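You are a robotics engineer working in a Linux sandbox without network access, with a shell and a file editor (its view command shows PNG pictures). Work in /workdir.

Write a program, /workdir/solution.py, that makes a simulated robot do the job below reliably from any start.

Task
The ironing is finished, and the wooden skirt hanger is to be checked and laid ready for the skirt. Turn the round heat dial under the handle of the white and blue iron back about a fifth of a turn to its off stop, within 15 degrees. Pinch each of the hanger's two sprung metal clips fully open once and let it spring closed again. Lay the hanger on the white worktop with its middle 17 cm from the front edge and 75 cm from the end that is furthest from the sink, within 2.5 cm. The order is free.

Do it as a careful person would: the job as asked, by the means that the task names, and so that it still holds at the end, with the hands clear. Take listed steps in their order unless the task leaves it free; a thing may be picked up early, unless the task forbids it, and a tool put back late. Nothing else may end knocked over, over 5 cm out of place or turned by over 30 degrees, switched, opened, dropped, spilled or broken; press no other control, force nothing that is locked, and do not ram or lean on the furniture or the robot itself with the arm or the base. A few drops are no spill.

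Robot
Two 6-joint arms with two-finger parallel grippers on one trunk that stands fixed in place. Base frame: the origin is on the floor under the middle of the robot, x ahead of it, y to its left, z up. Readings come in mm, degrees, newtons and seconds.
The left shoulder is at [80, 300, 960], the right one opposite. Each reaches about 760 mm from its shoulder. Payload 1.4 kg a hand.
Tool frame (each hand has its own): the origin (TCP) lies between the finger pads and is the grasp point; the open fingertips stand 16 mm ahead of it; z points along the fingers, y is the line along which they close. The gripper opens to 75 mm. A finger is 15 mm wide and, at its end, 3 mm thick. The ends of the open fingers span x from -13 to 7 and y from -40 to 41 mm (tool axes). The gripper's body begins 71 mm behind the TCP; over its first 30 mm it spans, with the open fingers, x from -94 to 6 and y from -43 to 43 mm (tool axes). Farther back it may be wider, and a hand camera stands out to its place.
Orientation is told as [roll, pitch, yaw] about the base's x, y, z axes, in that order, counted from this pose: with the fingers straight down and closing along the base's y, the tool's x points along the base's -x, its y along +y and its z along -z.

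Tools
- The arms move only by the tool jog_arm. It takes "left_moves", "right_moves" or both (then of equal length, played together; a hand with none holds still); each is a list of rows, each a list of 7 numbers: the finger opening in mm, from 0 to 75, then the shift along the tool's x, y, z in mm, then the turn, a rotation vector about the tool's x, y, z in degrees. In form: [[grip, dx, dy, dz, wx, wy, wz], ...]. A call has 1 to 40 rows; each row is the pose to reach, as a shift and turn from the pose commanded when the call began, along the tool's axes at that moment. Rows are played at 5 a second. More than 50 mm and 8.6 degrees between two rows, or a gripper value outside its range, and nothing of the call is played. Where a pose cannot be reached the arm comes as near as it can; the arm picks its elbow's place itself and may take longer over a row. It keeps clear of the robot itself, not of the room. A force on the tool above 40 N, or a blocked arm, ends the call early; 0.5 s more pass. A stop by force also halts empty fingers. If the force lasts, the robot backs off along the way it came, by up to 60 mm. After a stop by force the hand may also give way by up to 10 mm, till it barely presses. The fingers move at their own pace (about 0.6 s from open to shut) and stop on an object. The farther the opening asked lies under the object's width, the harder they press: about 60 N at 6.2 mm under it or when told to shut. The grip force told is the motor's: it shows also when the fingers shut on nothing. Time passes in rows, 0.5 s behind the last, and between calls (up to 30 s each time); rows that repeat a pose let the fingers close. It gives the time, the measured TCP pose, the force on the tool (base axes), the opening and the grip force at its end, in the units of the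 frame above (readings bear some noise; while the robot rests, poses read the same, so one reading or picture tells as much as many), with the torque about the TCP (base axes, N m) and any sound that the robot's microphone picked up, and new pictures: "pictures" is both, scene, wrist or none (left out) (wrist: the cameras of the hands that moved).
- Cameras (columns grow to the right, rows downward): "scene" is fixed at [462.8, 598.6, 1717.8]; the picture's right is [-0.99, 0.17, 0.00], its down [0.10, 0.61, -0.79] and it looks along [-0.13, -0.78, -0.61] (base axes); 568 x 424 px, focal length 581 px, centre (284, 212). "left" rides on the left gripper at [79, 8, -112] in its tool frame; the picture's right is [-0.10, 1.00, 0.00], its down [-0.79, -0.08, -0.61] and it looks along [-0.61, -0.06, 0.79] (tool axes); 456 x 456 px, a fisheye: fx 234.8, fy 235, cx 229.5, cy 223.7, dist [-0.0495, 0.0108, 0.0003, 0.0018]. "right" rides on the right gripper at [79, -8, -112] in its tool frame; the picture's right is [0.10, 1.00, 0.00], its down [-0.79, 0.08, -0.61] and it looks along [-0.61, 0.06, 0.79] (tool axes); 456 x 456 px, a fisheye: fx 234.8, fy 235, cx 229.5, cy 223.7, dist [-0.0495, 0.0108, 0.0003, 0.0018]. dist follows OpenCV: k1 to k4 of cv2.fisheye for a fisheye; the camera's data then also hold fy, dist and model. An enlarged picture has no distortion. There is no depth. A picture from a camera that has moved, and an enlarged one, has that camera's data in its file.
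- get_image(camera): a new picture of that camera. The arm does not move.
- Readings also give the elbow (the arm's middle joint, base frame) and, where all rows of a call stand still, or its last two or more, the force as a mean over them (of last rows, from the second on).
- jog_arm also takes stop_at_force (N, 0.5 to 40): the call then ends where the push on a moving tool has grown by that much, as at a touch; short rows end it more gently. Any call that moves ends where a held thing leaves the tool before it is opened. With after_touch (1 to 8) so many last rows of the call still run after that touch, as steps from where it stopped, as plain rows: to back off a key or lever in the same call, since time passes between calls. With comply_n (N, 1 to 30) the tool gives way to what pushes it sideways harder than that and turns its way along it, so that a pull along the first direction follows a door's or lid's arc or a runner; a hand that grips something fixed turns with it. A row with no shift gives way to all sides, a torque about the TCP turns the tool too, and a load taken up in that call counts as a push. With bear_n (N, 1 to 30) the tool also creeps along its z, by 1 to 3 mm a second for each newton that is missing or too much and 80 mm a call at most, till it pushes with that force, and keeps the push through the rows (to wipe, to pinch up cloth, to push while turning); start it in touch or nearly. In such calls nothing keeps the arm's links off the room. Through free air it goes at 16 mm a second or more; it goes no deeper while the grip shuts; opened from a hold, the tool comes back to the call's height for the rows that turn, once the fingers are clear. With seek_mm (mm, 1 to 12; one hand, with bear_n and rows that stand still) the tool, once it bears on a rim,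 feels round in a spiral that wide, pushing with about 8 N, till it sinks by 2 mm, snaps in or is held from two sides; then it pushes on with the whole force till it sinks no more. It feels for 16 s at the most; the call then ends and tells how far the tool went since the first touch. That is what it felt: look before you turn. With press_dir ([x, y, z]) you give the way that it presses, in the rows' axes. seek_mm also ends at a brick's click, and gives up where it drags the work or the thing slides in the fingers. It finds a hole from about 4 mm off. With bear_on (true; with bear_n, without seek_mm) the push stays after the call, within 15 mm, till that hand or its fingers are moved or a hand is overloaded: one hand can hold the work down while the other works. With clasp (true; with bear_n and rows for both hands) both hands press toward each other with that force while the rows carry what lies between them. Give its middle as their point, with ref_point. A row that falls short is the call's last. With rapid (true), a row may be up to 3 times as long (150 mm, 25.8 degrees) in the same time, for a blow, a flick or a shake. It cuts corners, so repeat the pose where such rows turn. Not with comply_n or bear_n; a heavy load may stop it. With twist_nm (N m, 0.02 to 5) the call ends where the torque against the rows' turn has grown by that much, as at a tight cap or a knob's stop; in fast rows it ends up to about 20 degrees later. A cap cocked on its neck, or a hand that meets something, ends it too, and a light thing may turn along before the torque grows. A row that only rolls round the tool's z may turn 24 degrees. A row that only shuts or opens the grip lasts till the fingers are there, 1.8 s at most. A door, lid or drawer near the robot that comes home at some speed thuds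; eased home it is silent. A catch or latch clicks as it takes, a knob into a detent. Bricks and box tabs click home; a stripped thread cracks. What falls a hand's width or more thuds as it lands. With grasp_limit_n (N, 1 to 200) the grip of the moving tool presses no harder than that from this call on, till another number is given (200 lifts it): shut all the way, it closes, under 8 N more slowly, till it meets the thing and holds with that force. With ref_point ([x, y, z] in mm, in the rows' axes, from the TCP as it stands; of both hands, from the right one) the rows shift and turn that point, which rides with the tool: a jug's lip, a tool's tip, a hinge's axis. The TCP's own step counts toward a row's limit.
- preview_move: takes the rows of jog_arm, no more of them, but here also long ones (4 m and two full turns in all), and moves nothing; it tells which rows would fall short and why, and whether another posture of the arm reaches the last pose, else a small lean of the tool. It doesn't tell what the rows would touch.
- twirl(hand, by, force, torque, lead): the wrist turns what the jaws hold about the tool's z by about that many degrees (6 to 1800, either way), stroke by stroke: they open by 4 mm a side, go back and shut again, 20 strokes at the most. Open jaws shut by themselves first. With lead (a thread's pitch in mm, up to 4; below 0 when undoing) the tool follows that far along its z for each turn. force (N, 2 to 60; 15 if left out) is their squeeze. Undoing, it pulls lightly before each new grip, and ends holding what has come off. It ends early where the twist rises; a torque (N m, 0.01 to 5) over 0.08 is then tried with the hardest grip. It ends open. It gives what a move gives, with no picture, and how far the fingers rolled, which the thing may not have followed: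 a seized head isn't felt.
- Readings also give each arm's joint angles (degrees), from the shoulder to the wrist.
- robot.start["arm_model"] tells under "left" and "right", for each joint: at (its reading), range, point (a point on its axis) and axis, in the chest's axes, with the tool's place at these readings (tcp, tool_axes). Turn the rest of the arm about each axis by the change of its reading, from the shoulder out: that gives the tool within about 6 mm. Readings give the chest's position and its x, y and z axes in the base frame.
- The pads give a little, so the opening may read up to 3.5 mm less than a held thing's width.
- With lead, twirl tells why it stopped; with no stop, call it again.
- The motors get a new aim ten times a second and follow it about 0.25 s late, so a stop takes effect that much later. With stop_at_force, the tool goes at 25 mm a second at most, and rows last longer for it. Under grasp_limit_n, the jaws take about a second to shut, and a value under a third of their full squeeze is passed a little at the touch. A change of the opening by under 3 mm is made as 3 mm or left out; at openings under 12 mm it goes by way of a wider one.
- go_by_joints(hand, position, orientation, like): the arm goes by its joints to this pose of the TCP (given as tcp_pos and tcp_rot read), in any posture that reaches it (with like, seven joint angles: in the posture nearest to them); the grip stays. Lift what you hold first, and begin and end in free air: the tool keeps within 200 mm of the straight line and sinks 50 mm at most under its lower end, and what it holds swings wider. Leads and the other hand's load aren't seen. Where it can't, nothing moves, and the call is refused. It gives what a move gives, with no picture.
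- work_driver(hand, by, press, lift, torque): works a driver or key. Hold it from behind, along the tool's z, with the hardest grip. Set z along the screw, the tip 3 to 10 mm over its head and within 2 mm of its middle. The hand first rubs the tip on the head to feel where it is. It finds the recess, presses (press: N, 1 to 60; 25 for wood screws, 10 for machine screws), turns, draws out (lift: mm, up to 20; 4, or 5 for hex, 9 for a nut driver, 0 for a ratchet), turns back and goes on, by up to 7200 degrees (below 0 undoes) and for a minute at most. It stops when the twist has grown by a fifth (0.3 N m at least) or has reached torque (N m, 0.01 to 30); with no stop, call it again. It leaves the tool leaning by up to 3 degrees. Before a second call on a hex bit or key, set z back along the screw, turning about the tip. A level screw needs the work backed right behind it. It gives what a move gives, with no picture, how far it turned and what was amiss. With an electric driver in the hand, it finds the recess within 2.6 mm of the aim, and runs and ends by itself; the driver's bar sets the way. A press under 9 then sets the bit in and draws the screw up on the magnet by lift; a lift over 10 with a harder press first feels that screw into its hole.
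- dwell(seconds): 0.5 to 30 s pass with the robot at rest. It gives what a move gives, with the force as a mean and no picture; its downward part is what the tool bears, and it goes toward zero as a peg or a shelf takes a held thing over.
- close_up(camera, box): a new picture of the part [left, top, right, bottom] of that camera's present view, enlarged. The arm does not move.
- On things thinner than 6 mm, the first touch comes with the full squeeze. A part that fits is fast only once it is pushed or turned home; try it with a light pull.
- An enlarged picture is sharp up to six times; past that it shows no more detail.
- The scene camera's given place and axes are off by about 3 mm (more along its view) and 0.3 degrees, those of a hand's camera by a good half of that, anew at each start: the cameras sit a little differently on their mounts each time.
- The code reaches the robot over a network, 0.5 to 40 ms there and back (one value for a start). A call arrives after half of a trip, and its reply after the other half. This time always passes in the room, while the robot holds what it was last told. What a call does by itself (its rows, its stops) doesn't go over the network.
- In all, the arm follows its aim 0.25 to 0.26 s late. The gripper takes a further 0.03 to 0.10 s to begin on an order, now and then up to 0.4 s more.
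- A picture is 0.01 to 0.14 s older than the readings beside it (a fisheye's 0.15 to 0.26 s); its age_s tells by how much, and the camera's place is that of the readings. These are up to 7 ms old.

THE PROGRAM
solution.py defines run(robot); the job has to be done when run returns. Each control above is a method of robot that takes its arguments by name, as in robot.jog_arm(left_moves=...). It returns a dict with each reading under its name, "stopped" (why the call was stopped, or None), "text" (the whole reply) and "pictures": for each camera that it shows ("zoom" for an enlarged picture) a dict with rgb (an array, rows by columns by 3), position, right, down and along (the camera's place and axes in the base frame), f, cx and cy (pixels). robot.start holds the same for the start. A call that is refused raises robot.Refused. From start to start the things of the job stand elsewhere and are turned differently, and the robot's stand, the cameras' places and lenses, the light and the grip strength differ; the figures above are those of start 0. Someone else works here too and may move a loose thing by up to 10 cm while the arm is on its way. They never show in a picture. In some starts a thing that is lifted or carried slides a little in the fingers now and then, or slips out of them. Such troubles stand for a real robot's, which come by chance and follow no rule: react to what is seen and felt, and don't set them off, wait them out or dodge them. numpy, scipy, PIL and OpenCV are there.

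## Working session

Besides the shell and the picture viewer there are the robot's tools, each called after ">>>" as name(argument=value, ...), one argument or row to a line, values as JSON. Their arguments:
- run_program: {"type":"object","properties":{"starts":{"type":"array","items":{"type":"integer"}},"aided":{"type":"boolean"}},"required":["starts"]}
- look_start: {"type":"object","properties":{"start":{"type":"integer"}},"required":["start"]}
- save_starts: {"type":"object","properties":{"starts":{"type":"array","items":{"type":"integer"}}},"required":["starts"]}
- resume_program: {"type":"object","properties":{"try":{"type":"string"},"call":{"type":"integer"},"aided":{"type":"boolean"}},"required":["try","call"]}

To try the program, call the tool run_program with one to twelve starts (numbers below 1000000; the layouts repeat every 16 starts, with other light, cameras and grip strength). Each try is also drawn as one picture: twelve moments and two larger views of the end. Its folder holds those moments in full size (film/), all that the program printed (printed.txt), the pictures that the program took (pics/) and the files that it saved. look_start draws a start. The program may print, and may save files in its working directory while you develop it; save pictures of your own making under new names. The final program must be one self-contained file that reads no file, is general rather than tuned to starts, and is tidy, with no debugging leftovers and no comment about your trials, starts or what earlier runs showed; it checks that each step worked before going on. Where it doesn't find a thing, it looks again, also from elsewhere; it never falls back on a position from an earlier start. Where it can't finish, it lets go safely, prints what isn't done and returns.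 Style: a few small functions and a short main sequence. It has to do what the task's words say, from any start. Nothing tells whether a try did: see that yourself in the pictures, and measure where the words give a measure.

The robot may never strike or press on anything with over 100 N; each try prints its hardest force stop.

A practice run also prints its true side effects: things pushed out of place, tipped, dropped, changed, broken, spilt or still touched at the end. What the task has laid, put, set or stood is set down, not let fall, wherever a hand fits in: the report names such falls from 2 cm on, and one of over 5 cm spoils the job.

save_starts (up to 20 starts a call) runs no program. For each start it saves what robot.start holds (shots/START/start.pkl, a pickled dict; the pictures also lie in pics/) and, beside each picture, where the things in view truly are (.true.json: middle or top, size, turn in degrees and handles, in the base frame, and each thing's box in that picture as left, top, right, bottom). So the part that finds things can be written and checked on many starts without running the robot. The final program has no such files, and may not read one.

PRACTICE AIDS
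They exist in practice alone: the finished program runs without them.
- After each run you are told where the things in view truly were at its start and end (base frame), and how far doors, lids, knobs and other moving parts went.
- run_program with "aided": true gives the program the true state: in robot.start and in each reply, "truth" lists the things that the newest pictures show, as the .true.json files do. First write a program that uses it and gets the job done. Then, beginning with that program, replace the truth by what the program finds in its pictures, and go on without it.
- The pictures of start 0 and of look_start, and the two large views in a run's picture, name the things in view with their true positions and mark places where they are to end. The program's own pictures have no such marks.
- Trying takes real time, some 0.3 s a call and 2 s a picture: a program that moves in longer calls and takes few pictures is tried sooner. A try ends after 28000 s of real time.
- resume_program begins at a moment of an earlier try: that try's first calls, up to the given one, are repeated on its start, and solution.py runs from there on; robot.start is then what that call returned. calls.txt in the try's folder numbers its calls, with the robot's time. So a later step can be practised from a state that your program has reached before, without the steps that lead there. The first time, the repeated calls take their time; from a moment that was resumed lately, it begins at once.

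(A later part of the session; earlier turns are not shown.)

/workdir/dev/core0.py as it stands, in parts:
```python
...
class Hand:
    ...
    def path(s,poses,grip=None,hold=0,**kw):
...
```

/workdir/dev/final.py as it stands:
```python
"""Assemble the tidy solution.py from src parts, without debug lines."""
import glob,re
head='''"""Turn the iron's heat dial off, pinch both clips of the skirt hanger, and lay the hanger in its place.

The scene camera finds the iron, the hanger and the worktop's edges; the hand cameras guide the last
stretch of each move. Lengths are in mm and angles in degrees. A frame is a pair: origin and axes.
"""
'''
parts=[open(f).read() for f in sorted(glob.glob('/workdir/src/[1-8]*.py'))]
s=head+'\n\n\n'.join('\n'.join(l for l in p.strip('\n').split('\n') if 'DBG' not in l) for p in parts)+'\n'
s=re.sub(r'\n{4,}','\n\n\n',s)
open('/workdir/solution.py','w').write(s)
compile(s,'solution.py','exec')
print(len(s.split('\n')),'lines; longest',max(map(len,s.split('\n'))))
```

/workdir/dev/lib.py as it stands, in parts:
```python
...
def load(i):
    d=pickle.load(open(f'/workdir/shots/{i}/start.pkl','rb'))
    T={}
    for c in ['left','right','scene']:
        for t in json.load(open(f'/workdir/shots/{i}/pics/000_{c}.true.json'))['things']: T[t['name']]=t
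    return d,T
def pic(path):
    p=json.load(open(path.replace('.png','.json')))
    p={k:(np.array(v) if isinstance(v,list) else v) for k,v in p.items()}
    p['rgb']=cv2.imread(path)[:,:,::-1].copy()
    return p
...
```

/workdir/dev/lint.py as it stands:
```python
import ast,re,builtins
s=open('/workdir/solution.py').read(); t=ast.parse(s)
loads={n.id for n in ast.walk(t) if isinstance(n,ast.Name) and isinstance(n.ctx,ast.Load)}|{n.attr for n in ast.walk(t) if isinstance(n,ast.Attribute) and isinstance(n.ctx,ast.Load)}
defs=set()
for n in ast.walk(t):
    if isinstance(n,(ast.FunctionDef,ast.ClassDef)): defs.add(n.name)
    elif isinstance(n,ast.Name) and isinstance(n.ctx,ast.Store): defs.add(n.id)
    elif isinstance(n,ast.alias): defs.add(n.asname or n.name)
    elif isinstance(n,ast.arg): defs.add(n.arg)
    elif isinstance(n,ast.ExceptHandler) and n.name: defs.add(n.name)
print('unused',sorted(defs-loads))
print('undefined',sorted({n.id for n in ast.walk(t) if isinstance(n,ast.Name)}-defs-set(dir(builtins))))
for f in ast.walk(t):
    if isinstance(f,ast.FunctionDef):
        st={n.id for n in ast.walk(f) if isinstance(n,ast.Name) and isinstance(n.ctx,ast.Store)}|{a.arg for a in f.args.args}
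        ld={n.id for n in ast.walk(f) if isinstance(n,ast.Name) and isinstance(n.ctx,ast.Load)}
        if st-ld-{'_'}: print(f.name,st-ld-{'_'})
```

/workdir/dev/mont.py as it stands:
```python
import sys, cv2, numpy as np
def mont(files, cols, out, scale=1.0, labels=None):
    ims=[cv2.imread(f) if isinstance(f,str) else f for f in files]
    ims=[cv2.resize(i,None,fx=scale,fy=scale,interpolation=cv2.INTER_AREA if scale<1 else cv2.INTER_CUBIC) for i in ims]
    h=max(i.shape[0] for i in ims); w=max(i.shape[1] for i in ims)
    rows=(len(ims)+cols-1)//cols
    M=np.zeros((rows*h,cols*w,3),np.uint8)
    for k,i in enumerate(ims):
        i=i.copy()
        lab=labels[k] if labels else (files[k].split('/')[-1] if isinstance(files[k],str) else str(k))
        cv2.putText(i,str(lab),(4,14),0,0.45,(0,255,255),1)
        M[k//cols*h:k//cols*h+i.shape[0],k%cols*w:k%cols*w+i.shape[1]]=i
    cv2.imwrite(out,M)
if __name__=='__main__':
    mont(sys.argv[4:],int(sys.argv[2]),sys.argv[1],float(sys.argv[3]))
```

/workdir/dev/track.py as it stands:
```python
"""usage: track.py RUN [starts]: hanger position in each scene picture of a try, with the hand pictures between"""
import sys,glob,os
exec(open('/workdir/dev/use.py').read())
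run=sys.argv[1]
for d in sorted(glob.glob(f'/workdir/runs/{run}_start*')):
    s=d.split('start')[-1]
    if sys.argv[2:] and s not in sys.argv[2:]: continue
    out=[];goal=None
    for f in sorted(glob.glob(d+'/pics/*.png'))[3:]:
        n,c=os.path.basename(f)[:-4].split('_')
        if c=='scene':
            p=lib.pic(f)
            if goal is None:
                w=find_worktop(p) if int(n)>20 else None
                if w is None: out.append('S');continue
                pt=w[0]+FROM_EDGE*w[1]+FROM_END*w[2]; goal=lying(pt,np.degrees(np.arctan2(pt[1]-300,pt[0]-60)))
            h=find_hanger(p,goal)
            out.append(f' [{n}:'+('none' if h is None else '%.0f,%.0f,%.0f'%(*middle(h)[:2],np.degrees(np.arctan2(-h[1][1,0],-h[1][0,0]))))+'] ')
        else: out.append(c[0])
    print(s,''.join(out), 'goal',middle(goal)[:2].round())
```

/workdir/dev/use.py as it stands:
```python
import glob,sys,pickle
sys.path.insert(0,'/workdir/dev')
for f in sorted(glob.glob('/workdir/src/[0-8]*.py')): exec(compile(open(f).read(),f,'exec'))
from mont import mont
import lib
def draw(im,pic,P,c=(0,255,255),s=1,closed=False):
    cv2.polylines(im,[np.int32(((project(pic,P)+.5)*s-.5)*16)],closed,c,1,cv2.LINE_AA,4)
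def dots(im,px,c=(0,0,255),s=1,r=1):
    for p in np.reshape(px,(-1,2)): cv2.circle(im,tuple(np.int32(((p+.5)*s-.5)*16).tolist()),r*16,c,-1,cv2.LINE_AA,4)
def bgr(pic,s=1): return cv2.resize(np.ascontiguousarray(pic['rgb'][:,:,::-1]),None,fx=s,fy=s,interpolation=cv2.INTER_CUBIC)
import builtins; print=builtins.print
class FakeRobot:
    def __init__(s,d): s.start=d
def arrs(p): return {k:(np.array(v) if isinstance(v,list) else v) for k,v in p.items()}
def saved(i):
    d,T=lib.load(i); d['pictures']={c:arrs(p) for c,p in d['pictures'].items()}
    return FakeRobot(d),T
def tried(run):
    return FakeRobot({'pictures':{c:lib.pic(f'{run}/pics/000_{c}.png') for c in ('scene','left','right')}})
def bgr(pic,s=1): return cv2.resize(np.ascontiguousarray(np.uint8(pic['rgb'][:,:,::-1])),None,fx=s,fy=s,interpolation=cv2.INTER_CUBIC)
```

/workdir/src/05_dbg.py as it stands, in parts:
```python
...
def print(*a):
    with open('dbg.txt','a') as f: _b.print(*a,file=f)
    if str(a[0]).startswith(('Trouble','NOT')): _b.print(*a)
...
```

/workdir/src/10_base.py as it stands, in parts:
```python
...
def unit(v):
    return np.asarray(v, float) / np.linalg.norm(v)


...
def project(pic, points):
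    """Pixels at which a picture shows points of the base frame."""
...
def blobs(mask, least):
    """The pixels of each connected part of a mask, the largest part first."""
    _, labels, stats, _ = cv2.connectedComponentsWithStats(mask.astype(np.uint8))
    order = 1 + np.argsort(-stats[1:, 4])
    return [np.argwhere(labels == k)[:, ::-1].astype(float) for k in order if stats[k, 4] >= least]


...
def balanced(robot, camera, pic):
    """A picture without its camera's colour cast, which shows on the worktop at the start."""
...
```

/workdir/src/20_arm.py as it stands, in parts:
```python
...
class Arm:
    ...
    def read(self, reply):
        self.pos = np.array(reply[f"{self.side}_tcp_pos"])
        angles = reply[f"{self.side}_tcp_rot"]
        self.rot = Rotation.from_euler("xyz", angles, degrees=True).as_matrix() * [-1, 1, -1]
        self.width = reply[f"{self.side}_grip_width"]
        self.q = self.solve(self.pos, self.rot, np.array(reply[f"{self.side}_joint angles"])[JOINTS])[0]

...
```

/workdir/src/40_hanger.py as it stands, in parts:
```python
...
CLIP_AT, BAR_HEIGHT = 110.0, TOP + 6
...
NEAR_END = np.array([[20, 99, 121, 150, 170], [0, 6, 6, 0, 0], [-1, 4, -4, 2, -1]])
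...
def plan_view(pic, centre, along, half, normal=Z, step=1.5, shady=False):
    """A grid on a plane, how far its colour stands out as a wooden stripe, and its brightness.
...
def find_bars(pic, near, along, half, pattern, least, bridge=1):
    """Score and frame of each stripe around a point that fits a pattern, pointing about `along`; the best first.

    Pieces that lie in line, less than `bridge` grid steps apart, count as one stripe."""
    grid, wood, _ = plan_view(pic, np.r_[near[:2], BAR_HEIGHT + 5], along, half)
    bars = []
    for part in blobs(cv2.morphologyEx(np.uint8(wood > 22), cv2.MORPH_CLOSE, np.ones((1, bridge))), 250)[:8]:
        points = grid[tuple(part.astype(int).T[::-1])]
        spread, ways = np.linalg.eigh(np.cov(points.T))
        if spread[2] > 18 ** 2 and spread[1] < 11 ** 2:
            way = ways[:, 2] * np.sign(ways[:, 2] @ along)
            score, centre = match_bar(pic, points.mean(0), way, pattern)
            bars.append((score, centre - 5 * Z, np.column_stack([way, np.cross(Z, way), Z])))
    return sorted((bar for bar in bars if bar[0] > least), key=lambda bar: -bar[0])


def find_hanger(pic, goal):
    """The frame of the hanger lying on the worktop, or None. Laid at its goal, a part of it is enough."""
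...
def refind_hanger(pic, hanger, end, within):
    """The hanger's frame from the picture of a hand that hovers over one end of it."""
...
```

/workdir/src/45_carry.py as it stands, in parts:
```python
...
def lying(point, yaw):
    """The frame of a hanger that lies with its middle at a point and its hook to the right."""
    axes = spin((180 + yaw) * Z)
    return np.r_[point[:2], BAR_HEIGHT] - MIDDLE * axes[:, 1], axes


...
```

View /workdir/runs/043_start1047/film.png

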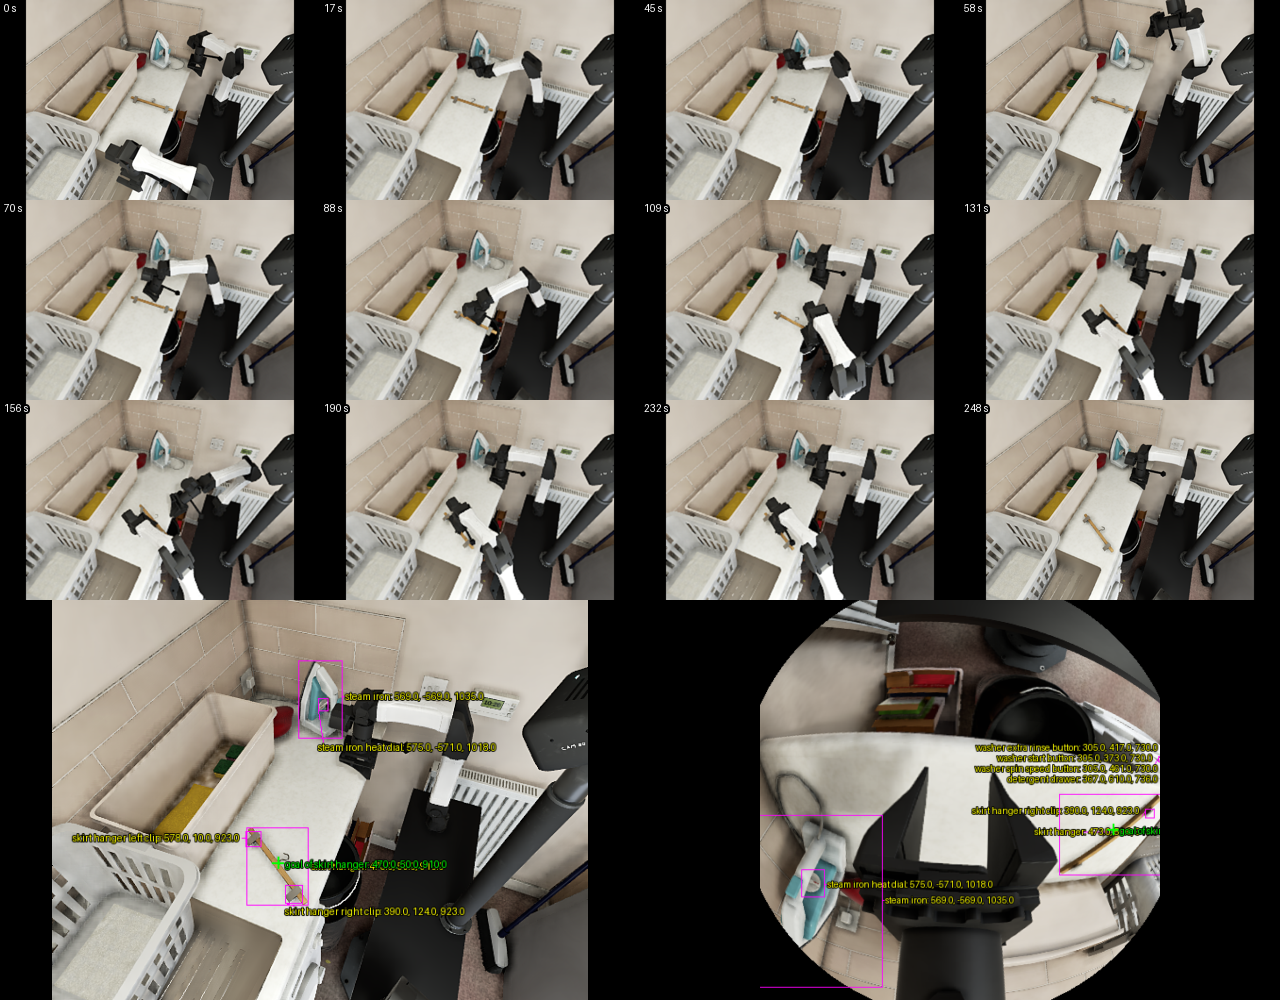

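```bash
cd /workdir && python3 dev/track.py 043 2>&1 | sed -E 's/\[[^]]*\]/|/g; s/goal.*//' | cut -c1-120; ls runs/043_start1045/pics/*_right.png | sed 's/.*pics.//' | tr '\n' ' '; cat > dev/t73.py <<'E'
exec(open('/workdir/dev/use.py').read())
run='runs/043_start1045'; rb=tried(run)
fs=[f for f in sorted(glob.glob(run+'/pics/*_right.png')) if 44<int(f.split('/')[-1][:3])<100]
ims=[]
for f in fs:
    p=balanced(rb,'right',lib.pic(f)); n=int(f.split('/')[-1][:3])
    h=lying([510,-276],0) if n<61 else lying([515,-352],-10)
    out=[]
    for end in (1,-1):
        DBG.scores=[]
        try: s=refind_hanger(p,h,end,200); out.append((end,s[0][:2].round().tolist(),DBG.scores))
        except Trouble: out.append((end,None,DBG.scores))
    print(n,p['position'].round(),out); ims.append(bgr(p,.6))
cv2.imwrite('/tmp/a.png',np.hstack(ims))
E
echo; python3 dev/t73.py
```

```text
1036 Srzrzrzrzrzrzrzrz |  | rr | llrrrrrr | ll | ll |  
1037 Srzrzrzrzrzrz |  | rr | llrrrrrr |  
1038 Srzrzrzrzrzrz |  | rr | ll | llrrrrrr |  
1039 Srzrzrzrzrzrz |  | rr | llrrrrrr | ll |  
1040 Srzrzrzrzrzrz |  | r | rr | llrrrrrr | ll |  
1041 Srzrzrzrzrzrzrzrz |  | rr | llrrrrrr | ll | ll |  
1042 Srzrzrzrzrzrz |  | rr | llrrrrrr | ll |  
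1043 Srzrzrzrzrzrz |  | rr | llrrrrrr | ll |  
1044 Srzrzrzrzrzrz |  | rr |  | lllrrrrrr |  
1045 Srzrzrzrzrzrz |  | rr | rr | rr | llrrrrrr | ll |  
1046 Srzrzrzrzrzrz |  | rr | llrrrrrr |  
1047 Srzrzrzrzrzrz |  | rr | llrrrrrr | ll |  
000_right.png 011_right.png 014_right.png 018_right.png 021_right.png 026_right.png 034_right.png 050_right.png 053_right.png 066_right.png 068_right.png 081_right.png 083_right.png 121_right.png 123_right.png 125_right.png 135_right.png 137_right.png 139_right.png 
50 [ 353. -270. 1066.] [(1, [511.0, -278.0], [(64, 25)]), (-1, [493.0, -279.0], [(64, 16)])]
53 [ 355. -288. 1032.] [(1, [520.0, -344.0], [(64, 35)]), (-1, None, [])]
66 [ 360. -317. 1066.] [(1, [517.0, -354.0], [(62, 25)]), (-1, [502.0, -351.0], [(64, 17)])]
68 [ 361. -337. 1032.] [(1, None, [(35, 4)]), (-1, None, [(62, 9)])]
81 [ 361. -318. 1066.] [(1, [517.0, -355.0], [(63, 25)]), (-1, [500.0, -353.0], [(65, 16)])]
83 [ 362. -338. 1031.] [(1, [517.0, -355.0], [(61, 26)]), (-1, None, [(62, 9)])]
```

View /tmp/a.png

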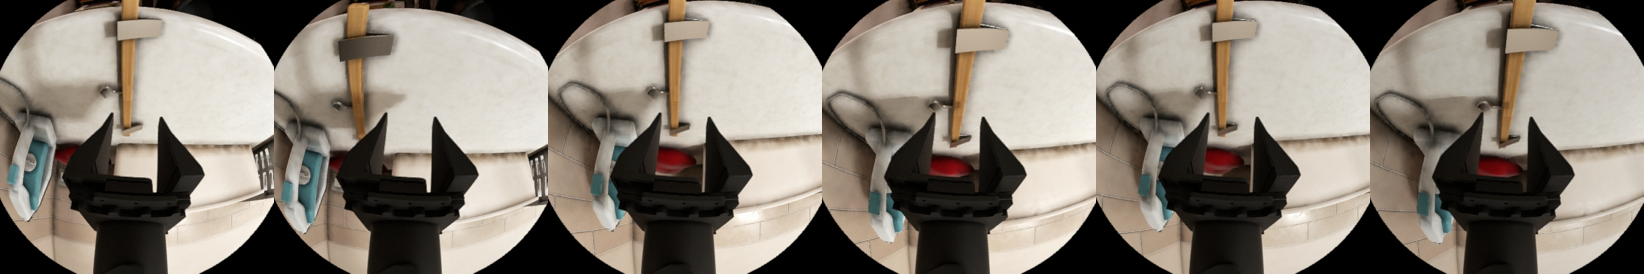

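```bash
cd /workdir && cat > dev/t74.py <<'E'
exec(open('/workdir/dev/use.py').read())
run='runs/043_start1045'; rb=tried(run); np.set_printoptions(precision=0,suppress=True,linewidth=200)
ims=[]
for n in (68,83):
    p=balanced(rb,'right',lib.pic(f'{run}/pics/{n:03d}_right.png'))
    centre,axes=lying([515,-361],-10)
    grid,wood,_=plan_view(p,np.r_[(centre+55*axes[:,0])[:2],BAR_HEIGHT+5],axes[:,0],(75,75))
    ims.append(np.uint8(np.clip(wood*2,0,255))); ims.append(np.uint8(wood>22)*255)
    for part in blobs(wood>22,250)[:8]:
        pts=grid[tuple(part.astype(int).T[::-1])]; sp,w=np.linalg.eigh(np.cov(pts.T)); way=w[:,2]*np.sign(w[:,2]@axes[:,0])
        print(n,len(part),np.sqrt(abs(sp)),pts.mean(0),round(np.degrees(np.arctan2(-way[1],-way[0])),1))
        _,wd,_=plan_view(p,pts.mean(0),way,(60,400)); print(wd[37:44].mean(0)[240:360:3])
cv2.imwrite('/tmp/a.png',cv2.resize(np.hstack(ims),None,fx=3,fy=3))
E
python3 dev/t74.py
```

```text
68 1089 [ 0.  7. 42.] [ 463. -343.  921.] -14.5
[70. 73. 77. 84. 86. 85. 85. 85. 82. 77. 74. 72. 68. 65. 60. 57. 54. 47. 31. 22. 23. 22. 22. 22. 18. 23. 25. 24. 22. 25.  0.  0.  0.  0.  0.  0.  0.  0.  0.  0.]
83 828 [ 0.  5. 34.] [ 479. -349.  921.] -8.9
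[76. 75. 73. 69. 68. 70. 74. 77. 78. 77. 77. 77. 76. 76. 76. 76. 75. 75. 75. 75. 72. 59. 23. 20. 20. 20. 19. 31. 63. 75. 79. 85. 86.  0.  0.  0.  0.  0.  0.  0.]
```

View /tmp/a.png

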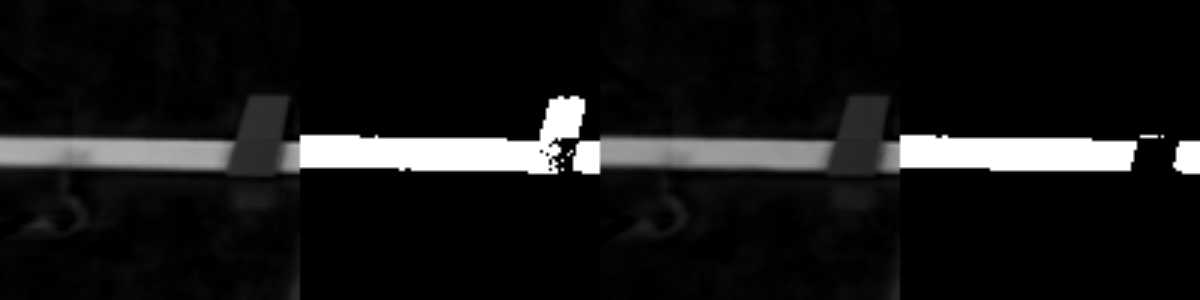

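```bash
cd /workdir && cp src/40_hanger.py /tmp/old_hanger.py && python3 - <<'E'
s=open('src/40_hanger.py').read()
old='''        points = grid[tuple(part.astype(int).T[::-1])]
        spread, ways'''
new='''        cells = tuple(part.astype(int).T[::-1])
        points = grid[cells][wood[cells] >= 0.55 * np.percentile(wood[cells], 75)]    # not a clip's warm sheen
        spread, ways'''
assert old in s
open('src/40_hanger.py','w').write(s.replace(old,new))
E
cat > dev/t75.py <<'E'
exec(open('/workdir/dev/use.py').read())
import os,json
from multiprocessing import Pool
new=dict(globals()); old=dict(globals()); exec(open('/tmp/old_hanger.py').read(),old)
tops={i:np.array(lib.load(i)[1]['white worktop']['top']) for i in range(16)}
ang=lambda a: np.degrees(np.arctan2(-a[1,0],-a[0,0]))
def cmp(a,b):
    if a is None or b is None: return (a is not None,b is not None)
    return round(float(np.linalg.norm(a[0]-b[0])),1),round(float((ang(a[1])-ang(b[1])+180)%360-180),1)
def one(run):
    out=[]; rb=tried(run); i=int(run.split('start')[1]); g=tops[i%16]+[3,200,0]
    goal=lying(g,np.degrees(np.arctan2(g[1]-300,g[0]-80)))
    for f in sorted(glob.glob(run+'/pics/*.png')):
        c=f.split('_')[-1][:-4]
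        if c=='zoom' or not os.path.exists(f[:-4]+'.json') or c not in('scene','left','right'): continue
        p=lib.pic(f)
        if c=='scene':
            p=balanced(rb,c,p); out.append(('scene',f,cmp(old['find_hanger'](p,goal),find_hanger(p,goal))))
        elif 990<p['position'][2]<1110 and abs(p['right'][2])<0.25 and p['along'][2]<-0.3 and not f.split('/')[-1].startswith('000'):
            p=balanced(rb,c,p); w=unit(np.r_[p['along'][:2],0]); near=p['position']+100*w
            r=[fb(p,near,-w,(75,75),NEAR_END,40) for fb in (old['find_bars'],find_bars)]
            out.append(('hand',f,cmp(*[x[0][1:] if x else None for x in r])))
    return out
runs=[r for r in sorted(glob.glob('runs/0*_start*')) if r[5:8] in('028','030','033','034','042','043')]
with Pool(6) as P: R=sum(P.map(one,runs),[])
for kind in('scene','hand'):
    v=[r for r in R if r[0]==kind]; both=np.array([r[2] for r in v if not isinstance(r[2][0],bool)])
    print(kind,len(v),'both',len(both),'neither',sum(r[2]==(False,False) and isinstance(r[2][0],bool) for r in v),np.percentile(abs(both),[50,95,100],axis=0).round(1).tolist())
    for r in v:
        if (isinstance(r[2][0],bool) and r[2][0]!=r[2][1]) or (not isinstance(r[2][0],bool) and (r[2][0]>3 or abs(r[2][1])>2)): print('  ',r[1][5:],r[2])
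E
OMP_NUM_THREADS=1 python3 dev/t75.py
```

```text
scene 440 both 424 neither 14 [[0.3, 0.1], [0.6, 0.2], [6.6, 6.0]]
   028_start1007/pics/135_scene.png (5.6, -5.1)
   028_start1007/pics/138_scene.png (5.7, -5.3)
   033_start1007/pics/149_scene.png (6.6, -6.0)
   043_start1044/pics/072_scene.png (False, True)
   043_start1044/pics/076_scene.png (False, True)
hand 381 both 371 neither 8 [[0.3, 0.1], [0.7, 0.5], [2.3, 4.2]]
   028_start1009/pics/114_left.png (1.4, -2.4)
   034_start1025/pics/050_right.png (False, True)
   034_start1027/pics/077_left.png (1.6, -3.3)
   034_start1029/pics/050_right.png (False, True)
   034_start1029/pics/078_left.png (1.9, -3.7)
   034_start1029/pics/092_right.png (1.7, -2.6)
   034_start1029/pics/094_right.png (2.3, -2.9)
   042_start12/pics/078_left.png (1.5, -3.4)
   043_start1045/pics/068_right.png (1.9, -4.2)
```

```bash
cd /workdir && cat > dev/t76.py <<'E'
s=open('/workdir/dev/t75.py').read(); exec(s[:s.index('runs=[')])
ims=[]
for f in ['028_start1007/pics/135_scene.png','033_start1007/pics/149_scene.png','043_start1044/pics/072_scene.png','034_start1027/pics/077_left.png','034_start1029/pics/078_left.png','034_start1029/pics/094_right.png']:
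    run='runs/'+f.split('/')[0]; c=f.split('_')[-1][:-4]; p=balanced(tried(run),c,lib.pic('runs/'+f)); i=int(run.split('start')[1]); g=tops[i%16]+[3,200,0]
    goal=lying(g,np.degrees(np.arctan2(g[1]-300,g[0]-80)))
    if c=='scene': r=[fh(p,goal) for fh in(old['find_hanger'],find_hanger)]
    else:
        w=unit(np.r_[p['along'][:2],0]); r=[fb(p,p['position']+100*w,-w,(75,75),NEAR_END,40)[0][1:] for fb in (old['find_bars'],find_bars)]
    print(f,[None if x is None else (x[0][:2].round().tolist(),round(ang(x[1]),1)) for x in r])
    s_=3 if c=='scene' else 1
    im=bgr(p,s_)
    for x,col in zip(r,((0,0,255),(0,200,0))):
        if x is not None: draw(im,p,x[0]+[0,0,6]+np.linspace(-150,150,20)[:,None]*x[1][:,0],col,s_)
    m=np.int32(project(p,r[1][0]+(0 if c=='scene' else 60)*r[1][1][:,0])*s_)
    im=cv2.copyMakeBorder(im,200,200,200,200,cv2.BORDER_CONSTANT); ims.append(im[m[1]+50:m[1]+350,m[0]+50:m[0]+350])
cv2.imwrite('/tmp/a.png',np.vstack([np.hstack(ims[:3]),np.hstack(ims[3:])]))
E
python3 dev/t76.py
```

```text
028_start1007/pics/135_scene.png [([484.0, 199.0], np.float64(-17.5)), ([486.0, 204.0], np.float64(-12.4))]
033_start1007/pics/149_scene.png [([483.0, 195.0], np.float64(-19.0)), ([484.0, 201.0], np.float64(-13.0))]
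043_start1044/pics/072_scene.png [None, ([473.0, -42.0], np.float64(-11.6))]
034_start1027/pics/077_left.png [([460.0, -29.0], np.float64(-10.3)), ([460.0, -28.0], np.float64(-7.1))]
034_start1029/pics/078_left.png [([475.0, -38.0], np.float64(-18.0)), ([476.0, -36.0], np.float64(-14.4))]
034_start1029/pics/094_right.png [([518.0, -61.0], np.float64(-12.8)), ([519.0, -59.0], np.float64(-9.9))]
```

View /tmp/a.png

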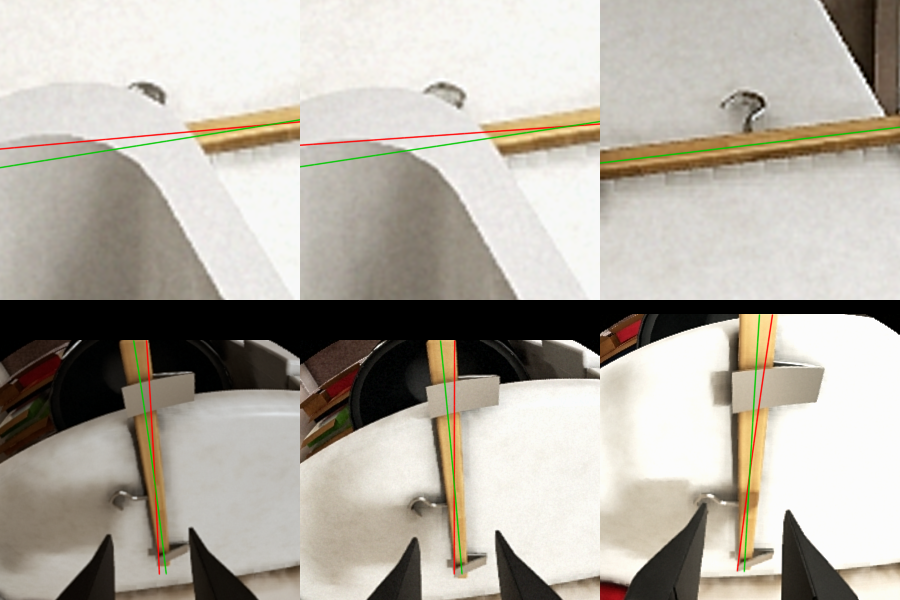

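```bash
cd /workdir && python3 dev/final.py && python3 dev/lint.py && cp solution.py keep/final044.py && rm -rf keep/src044 && cp -r src keep/src044 && diff keep/final042.py solution.py
```

```text
847 lines; longest 118
unused ['_', '__init__', 'run']
undefined []
487c487,488
<         points = grid[tuple(part.astype(int).T[::-1])]
---
>         cells = tuple(part.astype(int).T[::-1])
>         points = grid[cells][wood[cells] >= 0.55 * np.percentile(wood[cells], 75)]    # not a clip's warm sheen
```

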